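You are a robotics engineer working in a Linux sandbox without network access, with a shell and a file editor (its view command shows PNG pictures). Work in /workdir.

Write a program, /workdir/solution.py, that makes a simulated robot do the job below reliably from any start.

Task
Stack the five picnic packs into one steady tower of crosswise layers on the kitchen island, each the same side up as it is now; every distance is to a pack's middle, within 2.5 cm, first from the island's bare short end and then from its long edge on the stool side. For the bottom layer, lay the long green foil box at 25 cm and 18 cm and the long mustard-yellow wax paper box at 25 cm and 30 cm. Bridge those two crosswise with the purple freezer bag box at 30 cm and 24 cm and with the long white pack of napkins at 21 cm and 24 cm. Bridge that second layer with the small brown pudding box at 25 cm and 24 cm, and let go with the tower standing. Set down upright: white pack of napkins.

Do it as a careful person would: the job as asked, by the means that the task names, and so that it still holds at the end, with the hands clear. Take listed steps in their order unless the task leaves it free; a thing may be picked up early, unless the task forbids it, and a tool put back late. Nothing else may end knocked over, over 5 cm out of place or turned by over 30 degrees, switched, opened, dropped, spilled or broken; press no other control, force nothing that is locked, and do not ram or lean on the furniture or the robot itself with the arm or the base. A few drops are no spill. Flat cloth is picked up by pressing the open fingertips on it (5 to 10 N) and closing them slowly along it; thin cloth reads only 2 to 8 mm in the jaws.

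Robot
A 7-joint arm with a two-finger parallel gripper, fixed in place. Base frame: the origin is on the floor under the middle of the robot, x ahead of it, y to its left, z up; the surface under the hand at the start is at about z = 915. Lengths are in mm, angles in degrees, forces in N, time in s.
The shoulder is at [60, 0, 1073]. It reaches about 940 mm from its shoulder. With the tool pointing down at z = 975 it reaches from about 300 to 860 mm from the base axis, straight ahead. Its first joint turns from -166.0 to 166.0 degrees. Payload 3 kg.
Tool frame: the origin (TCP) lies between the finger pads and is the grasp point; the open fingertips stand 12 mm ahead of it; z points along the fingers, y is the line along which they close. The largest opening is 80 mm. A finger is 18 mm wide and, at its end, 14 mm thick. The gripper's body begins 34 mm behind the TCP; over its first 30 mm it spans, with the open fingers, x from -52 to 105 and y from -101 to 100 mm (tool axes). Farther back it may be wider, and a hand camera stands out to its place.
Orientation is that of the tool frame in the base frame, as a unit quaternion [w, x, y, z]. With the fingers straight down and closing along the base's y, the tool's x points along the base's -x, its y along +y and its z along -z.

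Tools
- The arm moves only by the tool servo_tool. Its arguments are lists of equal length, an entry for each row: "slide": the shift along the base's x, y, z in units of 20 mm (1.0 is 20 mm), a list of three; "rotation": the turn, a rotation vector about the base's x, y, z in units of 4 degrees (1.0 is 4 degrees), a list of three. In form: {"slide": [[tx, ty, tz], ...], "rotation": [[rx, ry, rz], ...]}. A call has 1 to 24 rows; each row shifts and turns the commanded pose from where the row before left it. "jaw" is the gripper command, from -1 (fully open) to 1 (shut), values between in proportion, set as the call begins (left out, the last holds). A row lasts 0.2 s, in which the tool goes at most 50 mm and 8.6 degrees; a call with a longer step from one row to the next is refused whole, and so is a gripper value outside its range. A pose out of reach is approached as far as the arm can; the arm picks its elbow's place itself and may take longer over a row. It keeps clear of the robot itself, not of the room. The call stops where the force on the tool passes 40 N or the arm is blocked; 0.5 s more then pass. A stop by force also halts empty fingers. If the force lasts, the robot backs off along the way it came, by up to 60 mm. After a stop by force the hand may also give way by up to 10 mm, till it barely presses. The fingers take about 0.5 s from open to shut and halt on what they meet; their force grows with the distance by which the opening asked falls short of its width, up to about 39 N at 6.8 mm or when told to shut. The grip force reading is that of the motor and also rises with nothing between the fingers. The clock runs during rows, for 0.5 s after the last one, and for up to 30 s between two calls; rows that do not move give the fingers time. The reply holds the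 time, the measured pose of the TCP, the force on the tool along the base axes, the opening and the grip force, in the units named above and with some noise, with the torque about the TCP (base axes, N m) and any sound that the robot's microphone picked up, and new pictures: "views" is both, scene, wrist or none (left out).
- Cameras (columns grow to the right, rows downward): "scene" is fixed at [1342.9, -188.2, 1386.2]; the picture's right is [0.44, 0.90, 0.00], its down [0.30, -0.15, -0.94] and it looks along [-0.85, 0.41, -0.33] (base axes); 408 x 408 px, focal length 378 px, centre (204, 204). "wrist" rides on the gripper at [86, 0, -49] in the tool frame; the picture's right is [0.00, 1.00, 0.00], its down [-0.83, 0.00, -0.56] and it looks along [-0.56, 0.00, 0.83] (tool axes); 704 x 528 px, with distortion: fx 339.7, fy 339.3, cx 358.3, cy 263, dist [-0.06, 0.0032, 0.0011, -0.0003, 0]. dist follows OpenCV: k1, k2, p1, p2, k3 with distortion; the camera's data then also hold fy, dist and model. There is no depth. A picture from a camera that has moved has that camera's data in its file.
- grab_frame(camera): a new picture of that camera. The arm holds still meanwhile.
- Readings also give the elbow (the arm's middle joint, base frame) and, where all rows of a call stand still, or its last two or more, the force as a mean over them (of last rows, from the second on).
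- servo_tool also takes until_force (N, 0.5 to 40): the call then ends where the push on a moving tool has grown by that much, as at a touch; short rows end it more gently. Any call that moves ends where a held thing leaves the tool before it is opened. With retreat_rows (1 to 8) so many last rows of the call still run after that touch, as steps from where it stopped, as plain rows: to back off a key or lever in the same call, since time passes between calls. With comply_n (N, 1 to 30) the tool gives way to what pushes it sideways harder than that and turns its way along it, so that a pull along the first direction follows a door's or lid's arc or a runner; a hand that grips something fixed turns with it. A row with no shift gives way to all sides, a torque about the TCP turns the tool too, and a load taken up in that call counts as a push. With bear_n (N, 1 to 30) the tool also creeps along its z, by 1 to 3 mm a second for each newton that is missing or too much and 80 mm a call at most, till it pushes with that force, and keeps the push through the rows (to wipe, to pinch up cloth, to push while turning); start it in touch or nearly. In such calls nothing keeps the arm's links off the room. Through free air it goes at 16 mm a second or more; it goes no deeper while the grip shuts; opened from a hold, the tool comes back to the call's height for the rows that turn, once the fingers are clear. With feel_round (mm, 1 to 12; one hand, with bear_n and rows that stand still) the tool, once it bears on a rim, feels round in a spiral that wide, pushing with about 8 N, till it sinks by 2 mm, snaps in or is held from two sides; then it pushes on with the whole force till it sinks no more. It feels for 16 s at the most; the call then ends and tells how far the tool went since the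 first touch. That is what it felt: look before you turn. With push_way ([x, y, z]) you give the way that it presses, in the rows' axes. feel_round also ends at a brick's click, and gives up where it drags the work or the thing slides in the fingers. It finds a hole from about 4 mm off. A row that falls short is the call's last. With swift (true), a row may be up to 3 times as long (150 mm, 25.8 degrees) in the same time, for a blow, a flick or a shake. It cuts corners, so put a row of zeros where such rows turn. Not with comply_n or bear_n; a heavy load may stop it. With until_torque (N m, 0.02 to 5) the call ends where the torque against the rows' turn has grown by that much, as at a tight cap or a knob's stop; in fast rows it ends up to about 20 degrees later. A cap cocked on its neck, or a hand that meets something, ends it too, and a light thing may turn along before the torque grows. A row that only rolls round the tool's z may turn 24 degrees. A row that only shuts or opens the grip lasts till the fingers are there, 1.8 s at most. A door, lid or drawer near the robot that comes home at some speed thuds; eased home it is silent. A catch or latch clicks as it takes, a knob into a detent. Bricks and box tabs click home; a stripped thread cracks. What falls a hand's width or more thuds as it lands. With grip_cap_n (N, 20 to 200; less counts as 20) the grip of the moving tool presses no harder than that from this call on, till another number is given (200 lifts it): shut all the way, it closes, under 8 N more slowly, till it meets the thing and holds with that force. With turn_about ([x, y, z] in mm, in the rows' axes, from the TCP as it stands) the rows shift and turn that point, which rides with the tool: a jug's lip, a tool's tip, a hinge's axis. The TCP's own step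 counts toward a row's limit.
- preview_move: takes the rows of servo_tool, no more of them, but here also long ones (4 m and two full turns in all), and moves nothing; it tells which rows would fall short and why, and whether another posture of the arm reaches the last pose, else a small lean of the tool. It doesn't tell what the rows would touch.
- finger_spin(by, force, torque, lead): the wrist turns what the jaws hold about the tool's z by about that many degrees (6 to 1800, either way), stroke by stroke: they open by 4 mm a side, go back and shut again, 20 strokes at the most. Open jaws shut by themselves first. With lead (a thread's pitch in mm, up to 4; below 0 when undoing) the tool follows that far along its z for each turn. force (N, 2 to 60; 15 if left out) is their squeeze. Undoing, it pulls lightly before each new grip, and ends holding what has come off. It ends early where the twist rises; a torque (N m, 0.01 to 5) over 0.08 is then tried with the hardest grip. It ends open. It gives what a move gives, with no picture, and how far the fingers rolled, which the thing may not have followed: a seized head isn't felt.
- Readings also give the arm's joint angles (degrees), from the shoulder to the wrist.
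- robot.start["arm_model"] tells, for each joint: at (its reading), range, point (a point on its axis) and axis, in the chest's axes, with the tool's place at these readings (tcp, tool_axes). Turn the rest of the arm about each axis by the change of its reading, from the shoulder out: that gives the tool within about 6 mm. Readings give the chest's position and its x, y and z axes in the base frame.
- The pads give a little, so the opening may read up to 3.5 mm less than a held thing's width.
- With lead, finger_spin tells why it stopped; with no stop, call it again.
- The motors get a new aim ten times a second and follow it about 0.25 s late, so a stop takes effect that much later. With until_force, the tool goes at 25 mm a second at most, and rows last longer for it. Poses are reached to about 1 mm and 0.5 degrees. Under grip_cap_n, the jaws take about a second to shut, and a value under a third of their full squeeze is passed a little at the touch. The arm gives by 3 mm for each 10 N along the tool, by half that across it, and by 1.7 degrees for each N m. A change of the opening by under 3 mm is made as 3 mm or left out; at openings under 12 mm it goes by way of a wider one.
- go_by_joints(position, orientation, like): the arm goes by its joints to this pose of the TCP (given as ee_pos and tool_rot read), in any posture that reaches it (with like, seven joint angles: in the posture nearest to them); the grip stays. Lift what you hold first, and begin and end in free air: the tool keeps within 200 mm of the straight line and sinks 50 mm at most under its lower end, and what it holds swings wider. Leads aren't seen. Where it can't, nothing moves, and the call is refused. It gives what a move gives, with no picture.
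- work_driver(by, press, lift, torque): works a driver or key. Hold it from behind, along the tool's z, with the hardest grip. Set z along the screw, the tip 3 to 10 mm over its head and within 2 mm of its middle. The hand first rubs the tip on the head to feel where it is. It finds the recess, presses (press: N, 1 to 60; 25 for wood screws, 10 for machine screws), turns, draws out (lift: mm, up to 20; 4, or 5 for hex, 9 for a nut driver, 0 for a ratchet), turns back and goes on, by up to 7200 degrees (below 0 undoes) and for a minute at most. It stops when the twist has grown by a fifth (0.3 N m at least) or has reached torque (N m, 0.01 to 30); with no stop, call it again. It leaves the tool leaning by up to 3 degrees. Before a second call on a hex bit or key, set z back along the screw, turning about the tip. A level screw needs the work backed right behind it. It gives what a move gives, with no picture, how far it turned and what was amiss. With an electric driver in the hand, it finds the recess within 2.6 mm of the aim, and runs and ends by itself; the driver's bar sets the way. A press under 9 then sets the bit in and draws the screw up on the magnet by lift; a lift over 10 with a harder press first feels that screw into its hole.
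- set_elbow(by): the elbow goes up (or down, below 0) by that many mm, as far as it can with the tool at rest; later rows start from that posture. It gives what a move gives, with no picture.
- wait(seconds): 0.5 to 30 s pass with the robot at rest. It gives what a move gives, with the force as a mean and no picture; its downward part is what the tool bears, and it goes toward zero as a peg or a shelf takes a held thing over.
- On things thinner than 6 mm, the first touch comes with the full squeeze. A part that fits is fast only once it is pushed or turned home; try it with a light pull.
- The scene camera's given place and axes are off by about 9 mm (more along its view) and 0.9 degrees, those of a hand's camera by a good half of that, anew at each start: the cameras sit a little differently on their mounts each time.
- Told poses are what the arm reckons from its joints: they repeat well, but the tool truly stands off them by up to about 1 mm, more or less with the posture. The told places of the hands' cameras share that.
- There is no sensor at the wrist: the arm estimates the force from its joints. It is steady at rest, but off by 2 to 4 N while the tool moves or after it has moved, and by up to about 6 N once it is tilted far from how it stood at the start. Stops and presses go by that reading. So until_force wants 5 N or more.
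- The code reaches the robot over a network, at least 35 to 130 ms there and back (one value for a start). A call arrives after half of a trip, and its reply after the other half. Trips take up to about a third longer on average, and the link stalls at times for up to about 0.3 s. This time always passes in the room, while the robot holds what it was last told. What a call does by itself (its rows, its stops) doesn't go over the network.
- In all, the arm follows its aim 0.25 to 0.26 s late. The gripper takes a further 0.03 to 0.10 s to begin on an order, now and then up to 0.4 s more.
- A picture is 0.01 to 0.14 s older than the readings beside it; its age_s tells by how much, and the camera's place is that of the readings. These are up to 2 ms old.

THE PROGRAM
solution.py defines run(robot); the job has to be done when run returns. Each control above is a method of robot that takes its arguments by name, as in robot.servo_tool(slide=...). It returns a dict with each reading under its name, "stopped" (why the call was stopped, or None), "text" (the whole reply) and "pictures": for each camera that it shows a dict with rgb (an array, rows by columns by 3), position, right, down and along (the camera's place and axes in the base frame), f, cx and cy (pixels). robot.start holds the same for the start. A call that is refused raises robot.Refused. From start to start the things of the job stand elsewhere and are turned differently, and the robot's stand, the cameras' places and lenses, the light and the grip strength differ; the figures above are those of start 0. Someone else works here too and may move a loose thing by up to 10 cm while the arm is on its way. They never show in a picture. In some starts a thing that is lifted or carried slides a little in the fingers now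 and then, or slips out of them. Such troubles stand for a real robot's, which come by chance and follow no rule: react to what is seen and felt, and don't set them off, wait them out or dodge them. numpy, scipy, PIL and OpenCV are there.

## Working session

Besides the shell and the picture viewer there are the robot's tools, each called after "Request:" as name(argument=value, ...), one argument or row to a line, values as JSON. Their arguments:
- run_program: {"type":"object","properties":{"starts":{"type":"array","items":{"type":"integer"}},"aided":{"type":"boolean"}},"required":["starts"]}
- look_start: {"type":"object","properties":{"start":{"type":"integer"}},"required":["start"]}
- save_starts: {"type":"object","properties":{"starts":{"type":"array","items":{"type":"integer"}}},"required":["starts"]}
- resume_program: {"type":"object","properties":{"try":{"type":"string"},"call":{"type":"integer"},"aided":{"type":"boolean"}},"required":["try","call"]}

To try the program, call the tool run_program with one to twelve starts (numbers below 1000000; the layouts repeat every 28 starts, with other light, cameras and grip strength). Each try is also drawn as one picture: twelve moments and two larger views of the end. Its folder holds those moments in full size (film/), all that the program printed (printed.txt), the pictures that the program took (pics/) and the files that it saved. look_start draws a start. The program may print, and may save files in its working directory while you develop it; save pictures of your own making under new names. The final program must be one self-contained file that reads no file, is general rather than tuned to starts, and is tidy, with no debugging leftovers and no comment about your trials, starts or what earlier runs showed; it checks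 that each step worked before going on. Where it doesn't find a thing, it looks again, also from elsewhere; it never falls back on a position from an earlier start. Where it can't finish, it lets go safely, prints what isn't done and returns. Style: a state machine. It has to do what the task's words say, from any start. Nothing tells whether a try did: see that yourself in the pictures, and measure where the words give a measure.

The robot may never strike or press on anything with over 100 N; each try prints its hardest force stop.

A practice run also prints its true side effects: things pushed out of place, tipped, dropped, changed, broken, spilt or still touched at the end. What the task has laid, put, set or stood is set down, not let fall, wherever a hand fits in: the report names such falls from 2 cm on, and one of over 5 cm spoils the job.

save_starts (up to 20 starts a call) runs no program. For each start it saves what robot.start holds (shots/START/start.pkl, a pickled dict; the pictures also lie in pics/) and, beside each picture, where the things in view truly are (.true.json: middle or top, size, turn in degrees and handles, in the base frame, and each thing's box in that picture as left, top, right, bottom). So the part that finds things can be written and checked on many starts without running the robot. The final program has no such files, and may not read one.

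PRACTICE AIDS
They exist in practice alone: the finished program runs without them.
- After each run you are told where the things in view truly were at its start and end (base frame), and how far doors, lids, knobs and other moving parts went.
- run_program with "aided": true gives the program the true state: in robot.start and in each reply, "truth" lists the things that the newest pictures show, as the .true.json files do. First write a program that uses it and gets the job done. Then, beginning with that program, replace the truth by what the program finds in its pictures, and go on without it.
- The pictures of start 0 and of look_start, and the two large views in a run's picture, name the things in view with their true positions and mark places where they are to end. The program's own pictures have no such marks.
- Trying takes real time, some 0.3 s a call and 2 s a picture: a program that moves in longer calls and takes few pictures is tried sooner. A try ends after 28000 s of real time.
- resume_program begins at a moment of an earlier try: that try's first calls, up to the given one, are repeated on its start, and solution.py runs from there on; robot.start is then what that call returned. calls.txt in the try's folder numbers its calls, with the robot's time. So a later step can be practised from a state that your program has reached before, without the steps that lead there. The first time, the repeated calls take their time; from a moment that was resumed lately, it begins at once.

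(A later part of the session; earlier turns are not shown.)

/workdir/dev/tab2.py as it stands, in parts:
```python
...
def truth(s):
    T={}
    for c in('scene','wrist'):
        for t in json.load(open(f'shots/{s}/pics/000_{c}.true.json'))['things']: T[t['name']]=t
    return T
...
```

View /workdir/runs/004_start0/film.png

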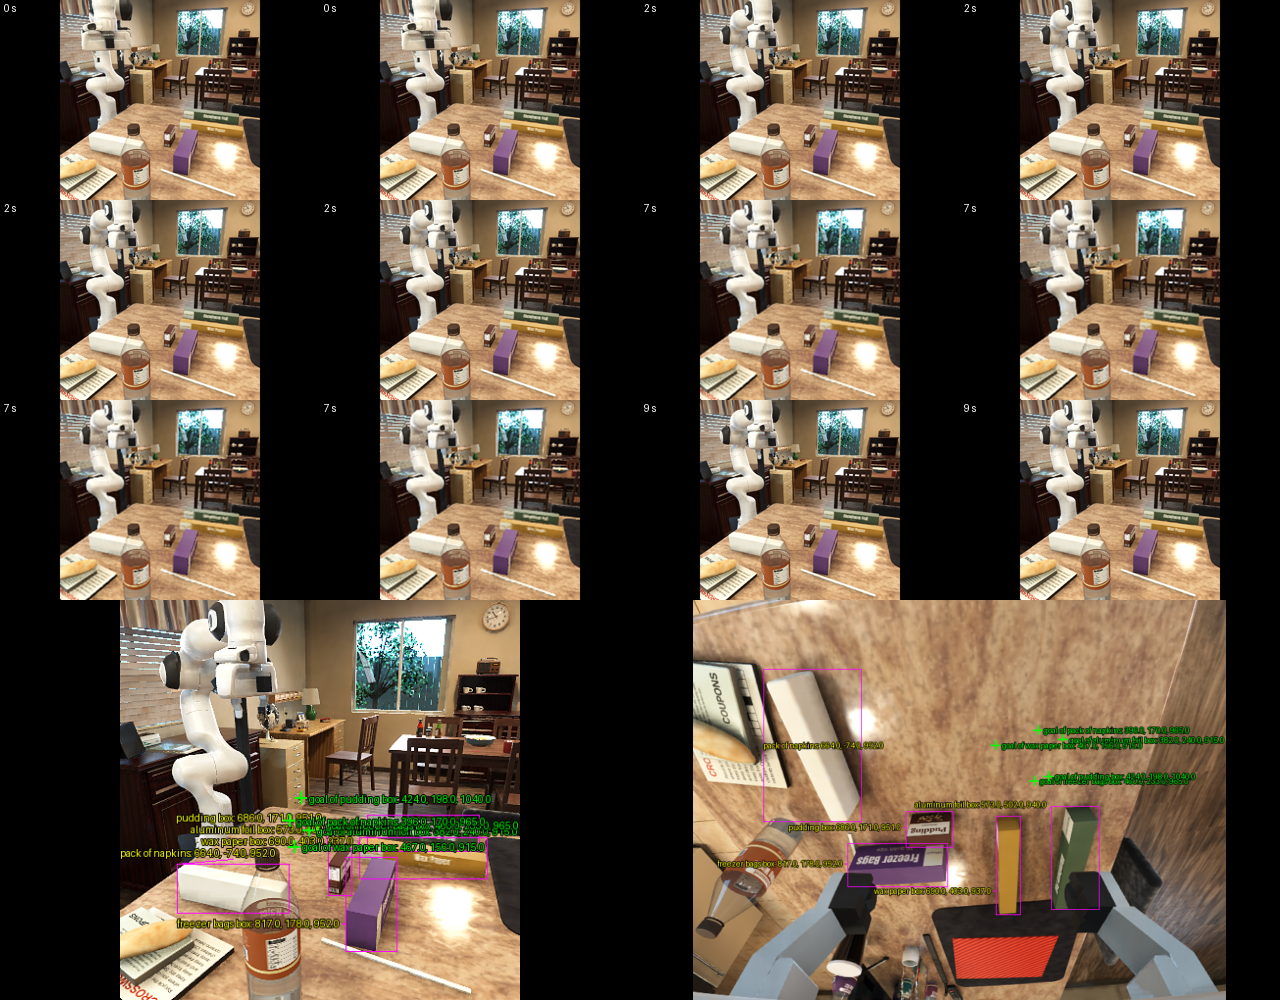

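```bash
cd /workdir; df -h . | tail -1; cat > solution.py <<'E'
import json, itertools
import numpy as np
from scipy.spatial.transform import Rotation as Rot

TOP=915.
NAMES=['aluminum foil box','wax paper box','freezer bags box','pack of napkins','pudding box']
GOAL=[(250,180,0,0),(250,300,0,0),(300,240,90,48.5),(210,240,90,48.5),(250,240,0,123.5)]
UP=np.array([0,0,1.])
LOG=[]
def Rz(d): return Rot.from_euler('z',d,degrees=True).as_matrix()
def Ry(d): return Rot.from_euler('y',d,degrees=True).as_matrix()
def tool(yaw,tilt=0):
    return Rz(yaw)@Ry(180-tilt)
def wrap(a): return (a+180)%360-180
class Arm:
    def __init__(s,robot):
        s.robot=robot; s.take(robot.start)
    def take(s,r):
        s.r=r; s.p=np.array(r['ee_pos']); w,x,y,z=r['tool_rot']; s.R=Rot.from_quat([x,y,z,w]).as_matrix()
        if 'truth' in r: s.truth={**getattr(s,'truth',{}),**{t['name']:t for t in r['truth']}}
        if r['stopped']: print('STOP',r['stopped'])
    def heading(s): return np.degrees(np.arctan2(-s.R[1,0],-s.R[0,0]))
    def rows(s,p,R,step,turn):
        d=np.asarray(p)-s.p; rv=Rot.from_matrix(R@s.R.T).as_rotvec(degrees=True)
        n=int(max(1,np.ceil(np.linalg.norm(d)/step),np.ceil(np.linalg.norm(rv)/turn)))
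        return [(d/n/20).tolist()]*n,[(rv/n/4).tolist()]*n
    def move(s,p,R=None,step=30,turn=7,**k):
        R=s.R if R is None else R
        a,b=s.rows(p,R,step,turn)
        for i in range(0,len(a),24):
            s.take(s.robot.servo_tool(slide=a[i:i+24],rotation=b[i:i+24],**k))
            if s.r['stopped']: return False
        e=np.linalg.norm(s.p-p)
        if e>1.5: print('short by',s.p-p, s.r['text'])
        return True
    def jaw(s,w,n=3,**k):
        s.take(s.robot.servo_tool(slide=[[0,0,0]]*n,rotation=[[0,0,0]]*n,jaw=float(1-w/40),**k))
    def look(s,tag,views='wrist'):
        s.take(s.robot.servo_tool(slide=[[0,0,0]],rotation=[[0,0,0]],views=views))
        LOG.append(dict(tag=tag,pos=s.r['pictures']['wrist']['position'].tolist(),t=s.r['time_s'],ee=s.r['ee_pos'],q=s.r['tool_rot'],width=s.r['gripper_width'],truth=s.truth))
        json.dump(LOG,open('log.json','w'))
    def say(s,tag,n):
        t=s.truth[n]; loc=s.R.T@(np.array(t['centre'])-s.p)
        print(f"{tag:10s} t={s.r['time_s']} ee={s.r['ee_pos']} F={s.r['contact_force']} M={s.r['moment']} w={s.r['gripper_width']} g={s.r['grasp_force']} q={s.r['joint angles']} obj={t['centre']} yaw={t['yaw']} tilt={t['tilt']} loc={loc.round(1)}")
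def stretch(p,R):
    sh=np.array([60,0,1073.]); f=p-207*R[:,2]-sh; ax=f@R[:,2]
    return np.hypot(ax,np.linalg.norm(f-ax*R[:,2])-88)
def grid(xs,ys,zs): return np.array(list(itertools.product(xs,ys,zs)),float)
def hand(w):
    P=[grid([-9,0,9],[s*(w/2),s*(w/2+7),s*(w/2+14)],[12]) for s in(1,-1)]
    P+=[grid([-10,0,10],[s*(w/2+20)],[-8]) for s in(1,-1)]+[grid([-10,0,10],[s*(w/2+27)],[-20]) for s in(1,-1)]
    return np.vstack(P),grid(np.linspace(-52,105,12),np.linspace(-101,101,15),[-34])
def dist(P,t):
    q=(P-np.array(t['centre']))@Rz(t['yaw']); h=np.array(t['size'])/2
    d=np.c_[np.abs(q[:,:2])-h[:2],q[:,2]-h[2]]
    return (np.linalg.norm(np.maximum(d,0),axis=1)+np.minimum(d.max(1),0)).min()
def plan(arm,n,gpos,gyaw):
    t=arm.truth[n]; L,W,H=t['size']; c=np.array(t['centre']); best=[]
    az=np.degrees(np.arctan2(c[1],c[0]-60)); gaz=np.degrees(np.arctan2(gpos[1],gpos[0]-60))
    for flip,off,tilt,depth,gap in itertools.product((0,180),np.arange(-80,81,8),(0,5,-5,10,-10),(20,14,9),(12,7)):
        if abs(off)>L/2-20: continue
        yaw=az+wrap(t['yaw']+flip-az)
        if not -100<yaw-az<150: continue
        R=tool(yaw,tilt); p=c+Rz(yaw)[:,0]*off+UP*(H/2-depth)
        if max(stretch(p,R),stretch(p+UP*60,R))>712: continue
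        f,b=hand(min(80,W+2*gap)); f=f@R.T+p; b=b@R.T+p
        cl=min([dist(np.vstack([f,b]),arm.truth[m]) for m in NAMES if m!=n]+[dist(b,t)])
        if cl<3: continue
        gy=min([gaz+wrap(gyaw+k-gaz) for k in(0,180)],key=lambda y:abs(y-gaz-20)+0.3*abs(y-yaw))
        cost=abs(off)/20+abs(tilt)/5+(20-depth)/8+(12-gap)/5+max(0,10-cl)/2+abs(yaw-az-20)/90
        best.append((cost,yaw,off,tilt,depth,gap,gy,cl))
    return min(best)
def run(robot):
    arm=Arm(robot)
    ie=arm.truth['island end']; ang=ie['yaw']+180; U=Rz(ang)[:,0]; V=-Rz(ang)[:,1]
    corner=np.array(ie['top'])-370*U-330*V
    def view(cam,yaw,tilt,tag):
        R=tool(yaw,tilt); p=np.asarray(cam)-R@np.array([86,0,-49.])
        d=wrap(yaw-arm.heading())
        arm.move(p,R,step=45,turn=8); arm.look(tag)
        print(tag,arm.r['ee_pos'],arm.r['joint angles'])
    sh=np.array([60,0,0.])
    mid=np.mean([arm.truth[n]['centre'] for n in NAMES],0)
    az=np.degrees(np.arctan2(mid[1],mid[0]-60))
    for da,r,z,dy,tl in [(-25,480,1380,0,-15),(0,480,1380,0,-15),(25,480,1380,0,-15),(30,380,1330,70,-25),(5,330,1400,0,-30),(-25,380,1330,-60,-25)]:
        view(sh+Rz(az+da)[:,0]*r+UP*z,az+da+dy,tl,'survey')
    for n,(gu,gv,ga,gz) in zip(NAMES,GOAL):
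        gpos=corner+gu*U+gv*V+UP*(gz+arm.truth[n]['size'][2]/2)
        for attempt in range(3):
            for h in (200,110,45,None):
                pl=plan(arm,n,gpos,ang+ga); _,yaw,off,tilt,depth,gap,gy,cl=pl
                t=arm.truth[n]; L,W,H=t['size']; c=np.array(t['centre']); R=tool(yaw,tilt); p=c+Rz(yaw)[:,0]*off+UP*(H/2-depth)
                if h is None: break
                q=p+UP*h
                while stretch(q,R)>712: q=q-5*Rz(np.degrees(np.arctan2(q[1],q[0]-60)))[:,0]
                if h==200: print(n,np.round(pl,1)); arm.move([*arm.p[:2],max(arm.p[2],1120)])
                if h==45: q[2]=max(q[2],1015)
                arm.move(q,R,jaw=float(1-min(80,W+2*gap)/40)); arm.look(f'hover{h} {n}'); arm.say(f'hover{h}',n)
            arm.move([*p[:2],arm.p[2]],R)
            ok=arm.move(p,R,step=5,until_force=10); arm.look('down '+n); arm.say('down',n)
            arm.jaw(0,n=6,grip_cap_n=20); arm.say('grip',n)
            lift={0:30,1:30,2:95,3:70,4:145}[NAMES.index(n)]
            arm.move(p+UP*lift,R,step=12); arm.look('lift '+n); arm.say('lift',n)
            if arm.r['gripper_width']<W-8:
                arm.jaw(80); continue
            q=gpos+Rz(gy)[:,0]*off+UP*(H/2-depth); G=tool(gy,tilt)
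            arm.move([*q[:2],arm.p[2]],G,step=20,turn=5); arm.look('carried '+n,'both'); arm.say('carried',n)
            if arm.r['gripper_width']<W-8:
                arm.jaw(80); continue
            arm.move(q+UP*20,G,step=8)
            arm.move(q-UP*8,G,step=1.3,until_force=6); arm.say('touch',n); print('  expected z',q[2])
            arm.jaw(min(80,W+20)); arm.say('open',n)
            arm.move(arm.p+UP*45,step=10); arm.move(arm.p+UP*150); arm.look('placed '+n); arm.say('placed',n)
            break
    view(corner+U*150+V*200+UP*1380-UP*TOP+UP*0,ang,-10,'final') if False else None
E
```

```text
/dev/vda        252G  1.5G   80G   2% /
```

Request:
run_program(
  starts=[0],
  aided=true,
)

```text
start 0: the program ran to its end; ended at 203 s after 118 calls; force stops 0; side effects: box was dropped, not set down; pudding box was let fall 11 cm into its place; picture: runs/005_start0/film.png
truly, at the start (base frame, mm): aluminum foil box middle [573.0, 502.0, 940.0], turned -135.0 degrees; island end top [573.0, 219.0, 915.0], turned -135.0 degrees; wax paper box middle [690.0, 403.0, 937.0], turned -135.0 degrees; freezer bags box middle [817.0, 178.0, 952.0], turned -45.0 degrees; pack of napkins middle [664.0, -74.0, 952.0], turned -135.0 degrees; pudding box middle [686.0, 171.0, 951.0], turned -45.0 degrees; lid middle [933.0, -71.0, 1158.0], turned -135.0 degrees; bread roll middle [758.0, -235.0, 962.0]
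truly, at the end (base frame, mm): aluminum foil box middle [378.0, 244.0, 940.0], turned -134.0 degrees; island end top [573.0, 219.0, 915.0], turned -135.0 degrees; wax paper box middle [467.0, 155.0, 937.0], turned -135.0 degrees; freezer bags box middle [328.0, 375.0, 952.0], turned -91.0 degrees; pack of napkins middle [394.0, 162.0, 1001.0], turned -47.0 degrees; pudding box middle [465.0, 209.0, 959.0], turned 135.0 degrees
 82.5, -2.6, 81.2, 62.0]
elbow: [225.0, 37.0, 1352.0]
joints allow a turn about the tool's z of: [60.0, -280.0]
chest position: [-0.1, 0.2, 1073.1]
chest axes: [[1.0, 0.0, 0.0], [0.0, 1.0, 0.0], [0.0, 0.0, 1.0]]
hover200   t=171.6 ee=[685.2, 172.7, 1166.4] F=[-0.4, 1.2, -2.4] M=[-0.01, -0.31, 0.24] w=53.2 g=0.1 q=[8.3, 16.6, 8.6, 82.6, -2.6, 81.1, 61.8] obj=[686.0, 171.0, 951.0] yaw=-45.0 tilt=0 loc=[-1.600e+00 -2.000e-01  2.154e+02]
hover110   t=173.7 ee=[685.9, 170.5, 1077.2] F=[0.4, 0.6, -1.4] M=[-0.16, 0.06, 0.27] w=53.2 g=0.0 q=[8.1, 17.4, 8.2, 94.7, -2.7, 67.8, 61.8] obj=[686.0, 171.0, 951.0] yaw=-45.0 tilt=0 loc=[  0.8  -0.3 126.2]
hover45    t=175.8 ee=[685.9, 171.4, 1015.0] F=[0.5, 0.9, -1.2] M=[-0.04, -0.01, 0.16] w=53.2 g=0.1 q=[8.2, 20.5, 7.9, 99.4, -2.8, 60.5, 61.9] obj=[686.0, 171.0, 951.0] yaw=-45.0 tilt=0 loc=[-0.8 -0.2 64. ]
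down       t=180.2 ee=[685.9, 170.7, 967.4] F=[0.4, 1.2, 0.2] M=[-0.15, -0.02, 0.07] w=53.2 g=0.2 q=[8.6, 23.4, 7.4, 102.4, -3.8, 54.4, 62.7] obj=[686.0, 171.0, 951.0] yaw=-45.0 tilt=0 loc=[ 0.2  0.3 16.4]
grip       t=183.0 ee=[685.7, 170.6, 967.5] F=[-0.3, 2.0, 0.6] M=[-0.17, -0.03, 0.05] w=28.4 g=17.3 q=[8.6, 23.3, 7.4, 102.4, -3.8, 54.3, 62.7] obj=[686.0, 171.0, 951.0] yaw=-45.0 tilt=0 loc=[ 0.1  0.5 16.5]
lift       t=187.0 ee=[685.9, 170.8, 1111.5] F=[0.7, -0.2, -3.9] M=[0.04, 0.03, 0.15] w=28.4 g=17.2 q=[8.6, 16.7, 7.6, 90.4, -2.0, 72.9, 61.5] obj=[686.0, 171.0, 1095.0] yaw=-45.0 tilt=0 loc=[ 0.   0.2 16.5]
carried    t=192.2 ee=[423.5, 197.0, 1111.2] F=[2.4, -1.1, -3.8] M=[0.17, 0.16, -0.05] w=28.4 g=17.2 q=[14.9, -25.7, 12.2, 138.3, 5.6, 67.1, -21.5] obj=[423.0, 197.0, 1095.0] yaw=45.0 tilt=0 loc=[ 0.3  0.4 16.2]
STOP stopped in row 18: the force on the tool changed by as much as was asked; the commanded pose now lies on the row's line, as far along as the tool got
touch      t=197.3 ee=[424.7, 198.6, 1091.1] F=[2.0, 0.2, -2.7] M=[0.18, 0.02, 0.17] w=28.4 g=16.9 q=[15.0, -24.7, 12.3, 140.5, 5.9, 63.6, -21.6] obj=[424.0, 198.0, 1075.0] yaw=45.0 tilt=1 loc=[ 1.   0.  16.1]
  expected z 1090.5
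open       t=198.7 ee=[424.7, 198.6, 1091.2] F=[1.9, 0.4, -1.6] M=[0.1, 0.11, 0.17] w=50.4 g=0.2 q=[15.0, -24.7, 12.4, 140.5, 6.0, 63.6, -21.1] obj=[465.0, 209.0, 959.0] yaw=135.0 tilt=90 loc=[-35.3 -21.2 132.3]
placed     t=202.7 ee=[425.2, 197.5, 1285.4] F=[1.0, 0.9, -1.9] M=[-0.16, 0.05, -0.05] w=50.4 g=0.1 q=[14.5, -24.7, 10.4, 112.0, 4.5, 92.2, -20.6] obj=[465.0, 209.0, 959.0] yaw=135.0 tilt=90 loc=[-34.7 -20.5 326.5]
```

```bash
cd /workdir; ls runs/005_start0; grep -v -E '^(ee_pos|tool_rot|contact_force|moment|gripper_width|grasp_force|joint|elbow|chest|mean)' runs/005_start0/printed.txt | cut -c1-260
```

```text
calls.txt
film
film.png
log.json
pics
printed.txt
solution.py
survey [608.3, -41.4, 1310.4] [-2.9, 16.7, -2.0, 58.0, 0.7, 120.2, -0.5]
survey [575.9, 194.3, 1310.2] [13.8, 17.2, 9.5, 57.5, -2.7, 120.4, 1.9]
survey [444.1, 393.6, 1310.9] [30.5, 17.9, 21.0, 57.4, -5.3, 120.9, 3.3]
short by [ 0.87391197  0.58923459 -1.44574793] time_s: 9.9
survey [272.5, 343.5, 1248.0] [37.5, -21.3, 25.4, 112.8, -12.8, 98.8, -60.7]
survey [401.6, 164.4, 1314.4] [12.3, -7.8, 12.0, 88.7, 1.0, 128.9, -1.7]
survey [464.2, -80.5, 1249.7] [-12.0, -15.1, -7.4, 107.9, 16.3, 104.5, 47.1]
aluminum foil box [ 0.2 45.   0.   0.  20.  12.  45.  14. ]
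hover200   t=25.0 ee=[573.0, 501.1, 1144.0] F=[1.9, 0.0, -2.6] M=[-0.07, 0.0, 0.1] w=74.0 g=0.0 q=[29.6, 34.6, 23.7, 60.6, -13.3, 87.1, 5.6] obj=[573.0, 502.0, 940.0] yaw=-135.0 tilt=0 loc=[ -0.8   1.  204. ]
hover110   t=27.2 ee=[573.0, 502.8, 1055.2] F=[0.6, 0.6, -0.5] M=[0.1, 0.06, 0.01] w=74.0 g=0.0 q=[27.9, 34.3, 23.2, 74.3, -13.5, 74.0, 6.1] obj=[573.0, 502.0, 940.0] yaw=-135.0 tilt=0 loc=[  0.5  -0.4 115.2]
hover45    t=29.2 ee=[573.5, 501.3, 1015.6] F=[0.3, 1.1, -2.7] M=[-0.03, -0.16, 0.03] w=74.0 g=0.0 q=[27.6, 35.4, 22.7, 78.6, -14.0, 68.8, 6.5] obj=[573.0, 502.0, 940.0] yaw=-135.0 tilt=0 loc=[-0.2  1.  75.6]
down       t=34.7 ee=[572.7, 502.9, 944.9] F=[1.6, 0.5, -0.9] M=[0.06, -0.01, 0.21] w=74.0 g=0.0 q=[27.8, 39.2, 21.7, 82.9, -15.2, 60.6, 7.3] obj=[573.0, 502.0, 940.0] yaw=-135.0 tilt=0 loc=[ 0.4 -0.9  4.9]
grip       t=37.7 ee=[572.6, 502.9, 945.0] F=[1.4, 0.7, -0.8] M=[-0.03, 0.01, 0.21] w=48.8 g=18.9 q=[27.9, 39.2, 21.6, 83.0, -15.2, 60.6, 7.4] obj=[573.0, 502.0, 940.0] yaw=-135.0 tilt=0 loc=[ 0.4 -0.9  5. ]
lift       t=39.7 ee=[573.1, 501.6, 974.8] F=[1.2, 0.0, -5.6] M=[0.17, 0.0, 0.15] w=48.8 g=19.0 q=[27.6, 37.2, 22.1, 81.8, -14.4, 63.7, 6.8] obj=[573.0, 501.0, 970.0] yaw=-135.0 tilt=0 loc=[ 0.5 -0.4  4.8]
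carried    t=44.6 ee=[383.0, 239.5, 974.6] F=[1.5, 0.8, -3.9] M=[0.0, 0.02, 0.0] w=48.8 g=18.4 q=[16.2, -17.8, 20.9, 152.4, 8.9, 45.0, -15.2] obj=[383.0, 239.0, 970.0] yaw=-135.0 tilt=0 loc=[ 0.3 -0.4  4.6]
STOP stopped in row 19: the force on the tool changed by as much as was asked; the commanded pose now lies on the row's line, as far along as the tool got
touch      t=50.0 ee=[382.0, 240.2, 944.8] F=[1.2, 0.0, -3.1] M=[0.14, -0.04, 0.01] w=48.8 g=19.0 q=[15.9, -14.2, 21.9, 154.4, 8.0, 38.7, -14.2] obj=[382.0, 240.0, 940.0] yaw=-135.0 tilt=0 loc=[ 0.2 -0.1  4.8]
  expected z 945.0
open       t=51.4 ee=[381.9, 240.2, 944.8] F=[1.8, -0.2, -0.9] M=[0.17, 0.01, 0.03] w=70.0 g=0.1 q=[15.9, -14.2, 21.9, 154.4, 8.0, 38.7, -14.2] obj=[382.0, 240.0, 940.0] yaw=-135.0 tilt=0 loc=[ 0.1 -0.2  4.8]
placed     t=55.5 ee=[381.3, 240.4, 1139.5] F=[0.4, 1.5, -3.3] M=[-0.11, -0.07, 0.18] w=70.0 g=0.0 q=[17.2, -29.9, 16.7, 136.9, 8.5, 71.8, -15.9] obj=[382.0, 240.0, 940.0] yaw=-135.0 tilt=0 loc=[  0.7   0.  199.5]
wax paper box [ 0.1 45.   0.   0.  20.  12.  45.  14. ]
hover200   t=60.5 ee=[686.4, 400.1, 1139.9] F=[0.9, -1.2, -1.2] M=[0.2, 0.04, 0.24] w=70.0 g=0.0 q=[24.2, 43.8, 17.5, 44.6, -11.8, 93.0, -8.6] obj=[690.0, 403.0, 937.0] yaw=-135.0 tilt=0 loc=[ -4.7  -1.4 202.9]
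hover110   t=62.9 ee=[689.9, 402.9, 1049.3] F=[2.1, 0.3, -2.5] M=[0.16, 0.2, 0.12] w=70.0 g=0.1 q=[22.0, 41.3, 17.3, 62.3, -11.8, 77.9, -7.4] obj=[690.0, 403.0, 937.0] yaw=-135.0 tilt=0 loc=[-1.000e-01  5.000e-01  1.123e+02]
hover45    t=64.9 ee=[690.3, 403.2, 1015.4] F=[1.3, 0.7, -2.7] M=[-0.17, -0.03, 0.07] w=70.0 g=0.0 q=[21.5, 42.0, 17.2, 66.3, -11.7, 73.3, -7.2] obj=[690.0, 403.0, 937.0] yaw=-135.0 tilt=0 loc=[ 0.3 -0.3 78.4]
down       t=70.5 ee=[690.2, 403.1, 940.0] F=[0.6, 1.5, -0.5] M=[-0.14, 0.06, 0.11] w=70.0 g=0.2 q=[21.5, 45.1, 16.2, 72.2, -12.9, 64.2, -6.3] obj=[690.0, 403.0, 937.0] yaw=-135.0 tilt=0 loc=[0.2 0.1 3. ]
grip       t=73.6 ee=[690.2, 403.1, 940.0] F=[0.5, 1.7, -0.9] M=[-0.08, 0.01, 0.08] w=44.0 g=19.0 q=[21.5, 45.1, 16.2, 72.2, -12.9, 64.2, -6.3] obj=[690.0, 403.0, 938.0] yaw=-135.0 tilt=0 loc=[0.2 0.1 2. ]
lift       t=75.6 ee=[690.4, 402.7, 968.8] F=[1.7, 0.2, -5.7] M=[0.11, 0.13, 0.0] w=44.0 g=19.3 q=[21.5, 43.4, 16.5, 70.7, -12.4, 67.3, -6.6] obj=[690.0, 402.0, 967.0] yaw=-135.0 tilt=0 loc=[ 0.8 -0.2  1.8]
carried    t=80.4 ee=[467.2, 156.4, 969.5] F=[1.2, 1.1, -3.7] M=[-0.01, 0.09, 0.1] w=44.0 g=19.1 q=[6.1, -10.6, 15.1, 146.7, 3.8, 43.9, -26.8] obj=[467.0, 156.0, 967.0] yaw=-135.0 tilt=1 loc=[ 0.4 -0.1  2.5]
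STOP stopped in row 20: the force on the tool changed by as much as was asked; the commanded pose now lies on the row's line, as far along as the tool got
touch      t=86.1 ee=[466.9, 155.3, 940.0] F=[-0.3, 1.2, -2.4] M=[-0.14, -0.13, 0.03] w=44.0 g=19.1 q=[6.0, -7.1, 15.1, 148.5, 3.3, 38.3, -26.5] obj=[467.0, 155.0, 938.0] yaw=-135.0 tilt=0 loc=[ 0.1 -0.3  2. ]
  expected z 940.0
open       t=87.5 ee=[466.9, 155.2, 940.0] F=[0.0, 1.1, -2.8] M=[-0.09, -0.13, 0.03] w=65.0 g=0.1 q=[6.0, -7.1, 15.1, 148.5, 3.3, 38.3, -26.5] obj=[467.0, 155.0, 937.0] yaw=-135.0 tilt=0 loc=[ 0.1 -0.2  3. ]
placed     t=91.7 ee=[466.7, 155.5, 1134.6] F=[1.3, 1.3, -2.3] M=[-0.03, 0.09, -0.17] w=65.0 g=0.1 q=[7.0, -22.6, 12.2, 132.2, 5.2, 69.9, -28.5] obj=[467.0, 155.0, 937.0] yaw=-135.0 tilt=0 loc=[  0.7  -0.8 197.6]
freezer bags box [  0.9 -45.    0.    0.   20.   12.  -45.   14. ]
hover200   t=96.7 ee=[768.6, 166.9, 1169.7] F=[0.8, -0.3, -2.8] M=[0.04, -0.08, 0.06] w=79.0 g=0.1 q=[8.8, 39.1, 8.9, 47.0, -5.8, 94.2, 60.2] obj=[817.0, 178.0, 952.0] yaw=-45.0 tilt=0 loc=[-25.7  42.7 217.7]
hover110   t=99.4 ee=[802.0, 174.4, 1079.8] F=[1.1, 0.8, -2.1] M=[0.09, 0.16, 0.02] w=79.0 g=0.1 q=[9.0, 46.0, 8.3, 48.6, -5.8, 85.5, 60.2] obj=[817.0, 178.0, 952.0] yaw=-45.0 tilt=0 loc=[ -8.4  12.4 127.9]
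hover45    t=101.7 ee=[816.7, 178.2, 1014.8] F=[1.8, -0.5, -1.4] M=[-0.24, 0.06, 0.11] w=79.0 g=0.0 q=[9.5, 51.0, 7.5, 49.4, -6.1, 80.0, 60.8] obj=[817.0, 178.0, 952.0] yaw=-45.0 tilt=0 loc=[-0.2  0.1 62.8]
down       t=106.3 ee=[816.4, 178.0, 969.8] F=[0.5, 1.7, -1.3] M=[-0.24, 0.04, 0.1] w=79.0 g=0.0 q=[9.2, 51.3, 7.3, 55.5, -6.1, 73.6, 60.5] obj=[817.0, 178.0, 952.0] yaw=-45.0 tilt=0 loc=[-0.4  0.5 17.8]
grip       t=109.1 ee=[816.3, 177.9, 970.2] F=[0.9, 1.0, -1.9] M=[-0.25, 0.18, 0.04] w=53.6 g=18.7 q=[9.2, 51.2, 7.4, 55.5, -6.1, 73.6, 60.5] obj=[817.0, 178.0, 953.0] yaw=-45.0 tilt=0 loc=[-0.4  0.6 17.2]
lift       t=112.1 ee=[817.1, 178.1, 1064.1] F=[0.5, -0.4, -3.7] M=[0.07, -0.06, 0.07] w=53.6 g=18.6 q=[10.5, 54.2, 7.0, 36.4, -5.5, 89.4, 59.6] obj=[818.0, 178.0, 1046.0] yaw=-45.0 tilt=0 loc=[-0.7  0.5 18.1]
carried    t=117.4 ee=[460.1, 233.0, 1064.1] F=[1.2, 0.1, -4.1] M=[0.15, 0.11, 0.08] w=53.6 g=19.1 q=[12.4, -14.4, 17.0, 134.8, 4.8, 59.4, 71.4] obj=[461.0, 233.0, 1046.0] yaw=-45.0 tilt=0 loc=[-0.7  0.8 18.1]
STOP stopped in row 17: the force on the tool changed by as much as was asked; the commanded pose now lies on the row's line, as far along as the tool got
touch      t=122.8 ee=[460.0, 233.2, 1020.0] F=[0.7, 0.2, -5.2] M=[0.1, 0.1, 0.17] w=53.6 g=19.0 q=[12.3, -11.5, 17.7, 139.0, 4.2, 51.7, 72.0] obj=[460.0, 233.0, 1002.0] yaw=-45.0 tilt=0 loc=[-0.1 -0.2 18. ]
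  expected z 1018.5
open       t=124.2 ee=[460.2, 233.2, 1020.0] F=[0.7, -0.5, -3.3] M=[0.15, 0.03, 0.13] w=74.8 g=0.0 q=[12.3, -11.3, 17.6, 138.8, 4.6, 52.1, 71.6] obj=[461.0, 232.0, 1001.0] yaw=-45.0 tilt=2 loc=[-1.5 -0.3 19. ]
placed     t=128.2 ee=[459.2, 233.5, 1214.8] F=[1.0, 0.5, -2.7] M=[0.11, 0.25, 0.12] w=74.8 g=0.1 q=[11.7, -18.5, 15.6, 116.4, 5.2, 81.5, 70.8] obj=[461.0, 232.0, 1001.0] yaw=-45.0 tilt=2 loc=[-3.300e+00  1.000e-01  2.138e+02]
pack of napkins [  0.4  45.    0.    0.   20.   12.  135.   14. ]
short by [ 1.1 -1.  -0.7] time_s: 132.5
hover200   t=133.3 ee=[664.9, -74.6, 1169.1] F=[0.1, 1.3, -1.6] M=[-0.14, 0.02, 0.17] w=59.8 g=0.0 q=[1.0, 8.5, -8.9, 93.4, 1.7, 78.0, -53.0] obj=[664.0, -74.0, 952.0] yaw=-135.0 tilt=0 loc=[  1.6   1.2 217.1]
hover110   t=135.5 ee=[664.3, -74.1, 1079.8] F=[0.8, 0.8, -0.4] M=[0.01, -0.06, 0.17] w=59.8 g=0.1 q=[1.0, 10.2, -8.5, 104.2, 1.5, 65.6, -52.9] obj=[664.0, -74.0, 952.0] yaw=-135.0 tilt=0 loc=[-1.000e-01  8.000e-01  1.278e+02]
hover45    t=137.8 ee=[664.1, -74.2, 1015.4] F=[2.1, -0.1, -0.9] M=[0.06, 0.03, 0.01] w=59.8 g=0.0 q=[0.6, 13.7, -8.2, 109.2, 2.3, 57.7, -53.4] obj=[664.0, -74.0, 952.0] yaw=-135.0 tilt=0 loc=[-0.3 -0.2 63.4]
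down       t=142.3 ee=[664.1, -73.9, 969.2] F=[3.5, 0.7, -1.5] M=[0.04, 0.25, 0.15] w=59.8 g=0.1 q=[0.2, 16.9, -7.7, 111.9, 3.3, 51.7, -54.5] obj=[664.0, -74.0, 952.0] yaw=-135.0 tilt=0 loc=[ 0.1 -0.1 17.2]
grip       t=145.1 ee=[664.1, -73.9, 969.4] F=[3.5, 0.6, -1.5] M=[0.07, 0.23, 0.13] w=35.2 g=16.9 q=[0.2, 16.9, -7.7, 111.9, 3.2, 51.7, -54.4] obj=[664.0, -74.0, 953.0] yaw=-135.0 tilt=0 loc=[ 0.1 -0.1 16.4]
lift       t=147.7 ee=[663.1, -74.1, 1039.2] F=[2.4, 1.1, -5.1] M=[0.1, 0.05, 0.01] w=35.2 g=17.3 q=[0.3, 11.8, -7.8, 108.2, 2.0, 59.9, -53.2] obj=[663.0, -74.0, 1022.0] yaw=-135.0 tilt=0 loc=[ 0.1  0.2 17.2]
carried    t=152.9 ee=[397.6, 168.8, 1038.8] F=[1.7, -0.8, -2.6] M=[0.11, 0.12, 0.23] w=35.2 g=17.1 q=[22.3, -28.1, 4.2, 151.8, 2.2, 56.2, -110.5] obj=[399.0, 168.0, 1022.0] yaw=-45.0 tilt=1 loc=[ 1.5 -0.4 16.8]
STOP stopped in row 18: the force on the tool changed by as much as was asked; the commanded pose now lies on the row's line, as far along as the tool got
touch      t=158.0 ee=[396.7, 169.5, 1018.4] F=[0.6, 0.4, -1.6] M=[-0.25, -0.12, 0.15] w=35.2 g=16.6 q=[22.4, -26.4, 4.4, 153.7, 2.3, 52.7, -109.9] obj=[397.0, 169.0, 1002.0] yaw=-45.0 tilt=1 loc=[ 0.5  0.2 16.4]
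  expected z 1018.5
open       t=159.4 ee=[396.7, 169.4, 1018.4] F=[0.3, 0.9, -1.8] M=[-0.25, -0.15, 0.13] w=56.0 g=0.2 q=[22.4, -26.5, 4.4, 153.7, 2.3, 52.7, -109.9] obj=[398.0, 168.0, 1001.0] yaw=-45.0 tilt=2 loc=[ 1.9  0.1 17.4]
placed     t=163.4 ee=[396.5, 169.3, 1213.2] F=[0.5, 0.1, -2.6] M=[0.0, -0.1, 0.07] w=56.0 g=0.0 q=[23.1, -32.9, 2.8, 129.6, 1.4, 83.3, -109.6] obj=[398.0, 168.0, 1001.0] yaw=-45.0 tilt=2 loc=[  1.6   0.  212.2]
pudding box [  0.9 -45.    0.    0.   20.   12.   45.   14. ]
short by [-0.8  1.8 -0.4] time_s: 170.8
hover200   t=171.6 ee=[685.2, 172.7, 1166.4] F=[-0.4, 1.2, -2.4] M=[-0.01, -0.31, 0.24] w=53.2 g=0.1 q=[8.3, 16.6, 8.6, 82.6, -2.6, 81.1, 61.8] obj=[686.0, 171.0, 951.0] yaw=-45.0 tilt=0 loc=[-1.600e+00 -2.000e-01  2.154e+02]
hover110   t=173.7 ee=[685.9, 170.5, 1077.2] F=[0.4, 0.6, -1.4] M=[-0.16, 0.06, 0.27] w=53.2 g=0.0 q=[8.1, 17.4, 8.2, 94.7, -2.7, 67.8, 61.8] obj=[686.0, 171.0, 951.0] yaw=-45.0 tilt=0 loc=[  0.8  -0.3 126.2]
hover45    t=175.8 ee=[685.9, 171.4, 1015.0] F=[0.5, 0.9, -1.2] M=[-0.04, -0.01, 0.16] w=53.2 g=0.1 q=[8.2, 20.5, 7.9, 99.4, -2.8, 60.5, 61.9] obj=[686.0, 171.0, 951.0] yaw=-45.0 tilt=0 loc=[-0.8 -0.2 64. ]
down       t=180.2 ee=[685.9, 170.7, 967.4] F=[0.4, 1.2, 0.2] M=[-0.15, -0.02, 0.07] w=53.2 g=0.2 q=[8.6, 23.4, 7.4, 102.4, -3.8, 54.4, 62.7] obj=[686.0, 171.0, 951.0] yaw=-45.0 tilt=0 loc=[ 0.2  0.3 16.4]
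grip       t=183.0 ee=[685.7, 170.6, 967.5] F=[-0.3, 2.0, 0.6] M=[-0.17, -0.03, 0.05] w=28.4 g=17.3 q=[8.6, 23.3, 7.4, 102.4, -3.8, 54.3, 62.7] obj=[686.0, 171.0, 951.0] yaw=-45.0 tilt=0 loc=[ 0.1  0.5 16.5]
lift       t=187.0 ee=[685.9, 170.8, 1111.5] F=[0.7, -0.2, -3.9] M=[0.04, 0.03, 0.15] w=28.4 g=17.2 q=[8.6, 16.7, 7.6, 90.4, -2.0, 72.9, 61.5] obj=[686.0, 171.0, 1095.0] yaw=-45.0 tilt=0 loc=[ 0.   0.2 16.5]
carried    t=192.2 ee=[423.5, 197.0, 1111.2] F=[2.4, -1.1, -3.8] M=[0.17, 0.16, -0.05] w=28.4 g=17.2 q=[14.9, -25.7, 12.2, 138.3, 5.6, 67.1, -21.5] obj=[423.0, 197.0, 1095.0] yaw=45.0 tilt=0 loc=[ 0.3  0.4 16.2]
STOP stopped in row 18: the force on the tool changed by as much as was asked; the commanded pose now lies on the row's line, as far along as the tool got
touch      t=197.3 ee=[424.7, 198.6, 1091.1] F=[2.0, 0.2, -2.7] M=[0.18, 0.02, 0.17] w=28.4 g=16.9 q=[15.0, -24.7, 12.3, 140.5, 5.9, 63.6, -21.6] obj=[424.0, 198.0, 1075.0] yaw=45.0 tilt=1 loc=[ 1.   0.  16.1]
  expected z 1090.5
open       t=198.7 ee=[424.7, 198.6, 1091.2] F=[1.9, 0.4, -1.6] M=[0.1, 0.11, 0.17] w=50.4 g=0.2 q=[15.0, -24.7, 12.4, 140.5, 6.0, 63.6, -21.1] obj=[465.0, 209.0, 959.0] yaw=135.0 tilt=90 loc=[-35.3 -21.2 132.3]
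placed     t=202.7 ee=[425.2, 197.5, 1285.4] F=[1.0, 0.9, -1.9] M=[-0.16, 0.05, -0.05] w=50.4 g=0.1 q=[14.5, -24.7, 10.4, 112.0, 4.5, 92.2, -20.6] obj=[465.0, 209.0, 959.0] yaw=135.0 tilt=90 loc=[-34.7 -20.5 326.5]
```

View /workdir/runs/005_start0/film.png

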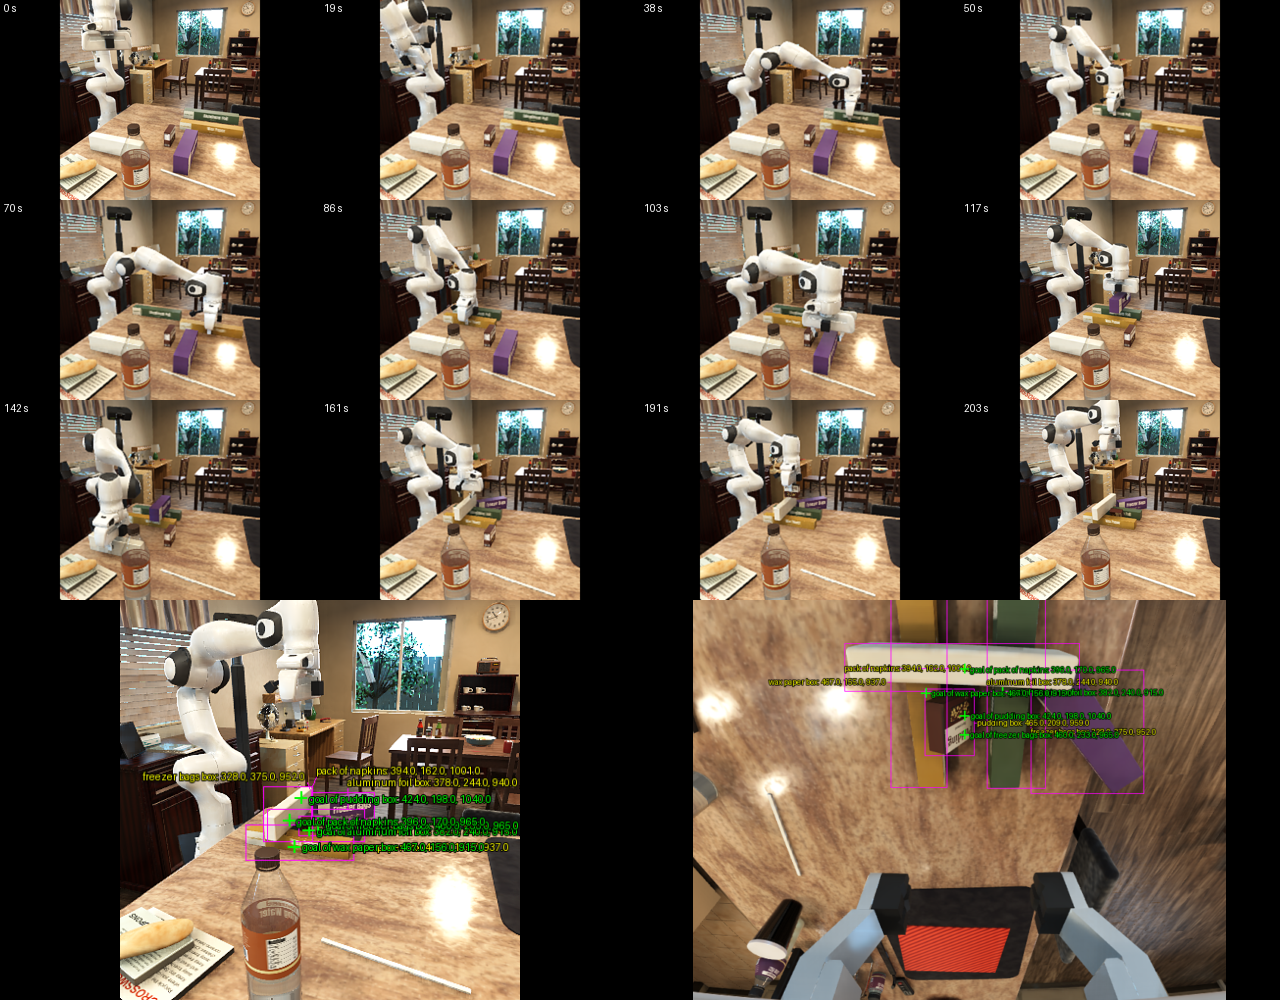

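```bash
cd /workdir; python3 - <<'E'
import json,numpy as np,cv2
L=json.load(open('runs/005_start0/log.json'))
for e in L:
    if 'napkins' in e['tag']: t=e['truth']['freezer bags box'];print(e['tag'],e['t'],t['centre'],t['yaw'])
for f in np.linspace(0,1,11):
    c=np.array([663,-74])*(1-f)+np.array([397,169])*f;a=45+90*f
    print(round(f,1),cv2.rotatedRectangleIntersection((tuple(map(float,c)),(250,36),float(a)),((461,232),(210,55),-45))[0])
E
ls runs/005_start0/pics | grep png | tr '\n' ' '
cat > dev/mont.py <<'E'
import sys,cv2,numpy as np
out,cols,scale=sys.argv[1],int(sys.argv[2]),float(sys.argv[3])
ims=[]
for f in sys.argv[4:]:
    im=cv2.imread(f); h,w=im.shape[:2]
    if not ims: W,H=int(w*scale),int(h*scale)
    k=min(W/w,H/h); im=cv2.resize(im,(int(w*k),int(h*k)),interpolation=cv2.INTER_AREA)
    c=np.zeros((H,W,3),np.uint8); c[:im.shape[0],:im.shape[1]]=im
    cv2.putText(c,'/'.join(f.split('/')[-3:])[-32:],(3,14),0,0.45,(0,255,0),1); ims.append(c)
while len(ims)%cols: ims.append(ims[0]*0)
cv2.imwrite(out,np.vstack([np.hstack(ims[i:i+cols]) for i in range(0,len(ims),cols)]))
E
python3 dev/mont.py dev/m.png 3 0.7 $(ls runs/005_start0/pics/*wrist.png | sed -n 2,13p)
```

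```text
hover200 pack of napkins 133.3 [461.0, 232.0, 1001.0] -45.0
hover110 pack of napkins 135.5 [461.0, 232.0, 1001.0] -45.0
hover45 pack of napkins 137.8 [461.0, 232.0, 1001.0] -45.0
down pack of napkins 142.3 [461.0, 232.0, 1001.0] -45.0
lift pack of napkins 147.7 [461.0, 232.0, 1001.0] -45.0
carried pack of napkins 152.9 [328.0, 375.0, 952.0] -91.0
placed pack of napkins 163.4 [328.0, 375.0, 952.0] -91.0
0.0 0
0.1 0
0.2 0
0.3 0
0.4 0
0.5 1
0.6 1
0.7 1
0.8 0
0.9 0
1.0 0
000_scene.png 000_wrist.png 002_wrist.png 004_wrist.png 007_wrist.png 009_wrist.png 012_wrist.png 014_wrist.png 018_wrist.png 021_wrist.png 023_wrist.png 027_wrist.png 031_wrist.png 034_scene.png 034_wrist.png 041_wrist.png 045_wrist.png 048_wrist.png 050_wrist.png 054_wrist.png 058_wrist.png 060_scene.png 060_wrist.png 067_wrist.png 071_wrist.png 074_wrist.png 076_wrist.png 080_wrist.png 084_wrist.png 087_scene.png 087_wrist.png 094_wrist.png 098_wrist.png 100_wrist.png 102_wrist.png 106_wrist.png 109_wrist.png 112_scene.png 112_wrist.png 119_wrist.png 124_wrist.png 126_wrist.png 128_wrist.png 132_wrist.png 135_wrist.png 138_scene.png 138_wrist.png 144_wrist.png 
```

View /workdir/dev/m.png

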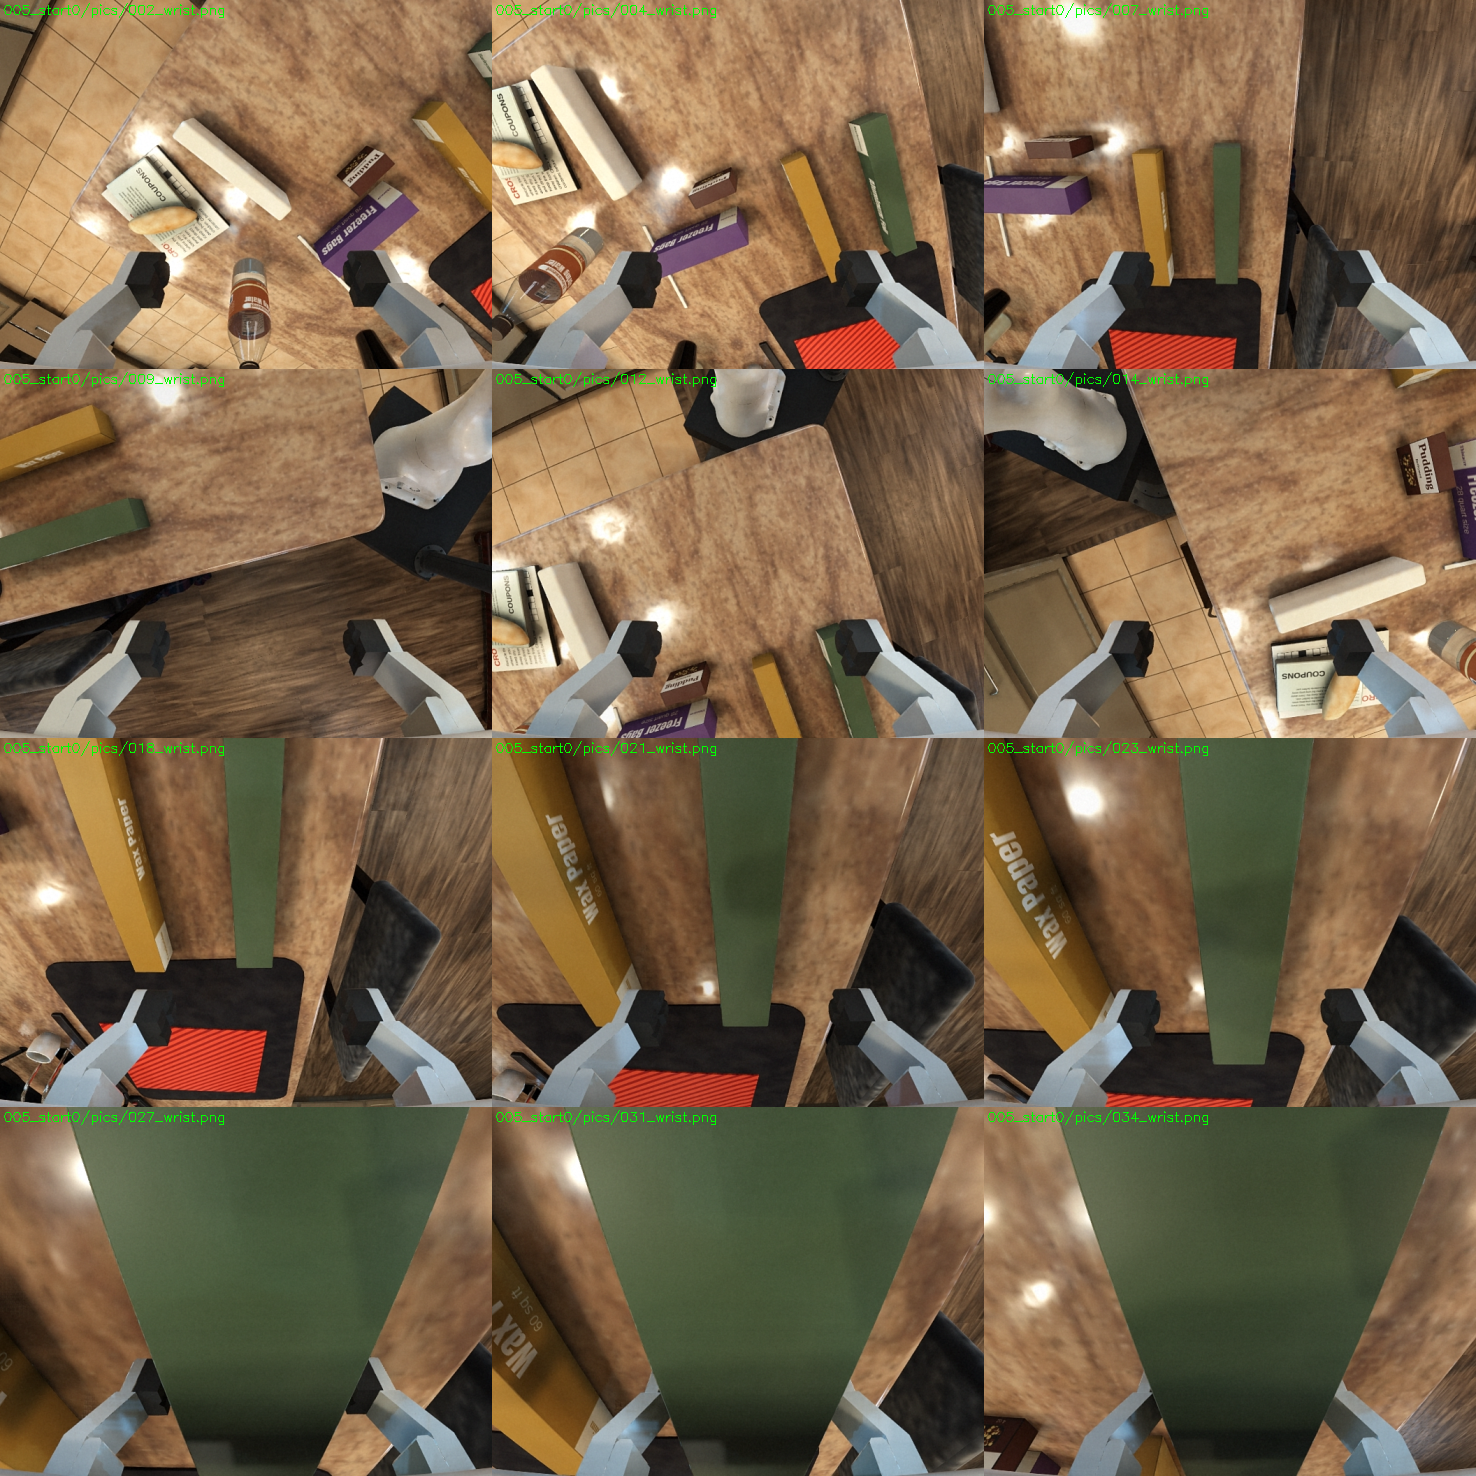

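```bash
cd /workdir; python3 - <<'E'
s=open('solution.py').read()
s=s.replace("import json, itertools","import json, itertools, cv2")
s=s.replace("""            lift={0:30,1:30,2:95,3:70,4:145}[NAMES.index(n)]
""","""            lift=25+gz
            for f in np.linspace(0,1,30):
                cc=c*(1-f)+gpos*f; aa=yaw*(1-f)+gy*f
                for m in NAMES:
                    o=arm.truth[m]
                    if m!=n and f>0.03 and cv2.rotatedRectangleIntersection(((cc[0],cc[1]),(L+10,W+10),float(aa)),(tuple(o['centre'][:2]),tuple(o['size'][:2]),o['yaw']))[0]:
                        lift=max(lift,o['foot_top_z'][1]-TOP+20)
            print('lift',lift)
""")
s=s.replace("arm.move(p+UP*lift,R,step=12);","arm.move(p+UP*min(lift,60),R,step=12);")
s=s.replace("""            arm.move([*q[:2],arm.p[2]],G,step=20,turn=5);""","""            w=p+UP*lift
            arm.move(w,R,step=12); arm.say('top',n)
            arm.move([*q[:2],w[2]],G,step=20,turn=5);""")
s=s.replace("if e>1.5: print('short by',s.p-p, s.r['text'])","if e>3: print('short by',s.p-p)")
s=s.replace("print('STOP',r['stopped'])","print('STOP',r['stopped'][:200])")
s=s.replace("    view(corner+U*150+V*200+UP*1380-UP*TOP+UP*0,ang,-10,'final') if False else None\n","""    g=corner+250*U+240*V; g[2]=0
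    view(g-U*40+UP*1330,ang,-25,'final')
    view(g+V*120+UP*1330,ang+70,-15,'final')
    for n in NAMES:
        t=arm.truth[n]; d=np.array(t['centre'])-corner; print('END',n,round(d@U),round(d@V),t['centre'][2],t['yaw']-ang,t['tilt'])
""")
s=s.replace("def run(robot):","def run(robot):\n    np.set_printoptions(suppress=True)")
open('solution.py','w').write(s)
E
```

```text
(no output)
```

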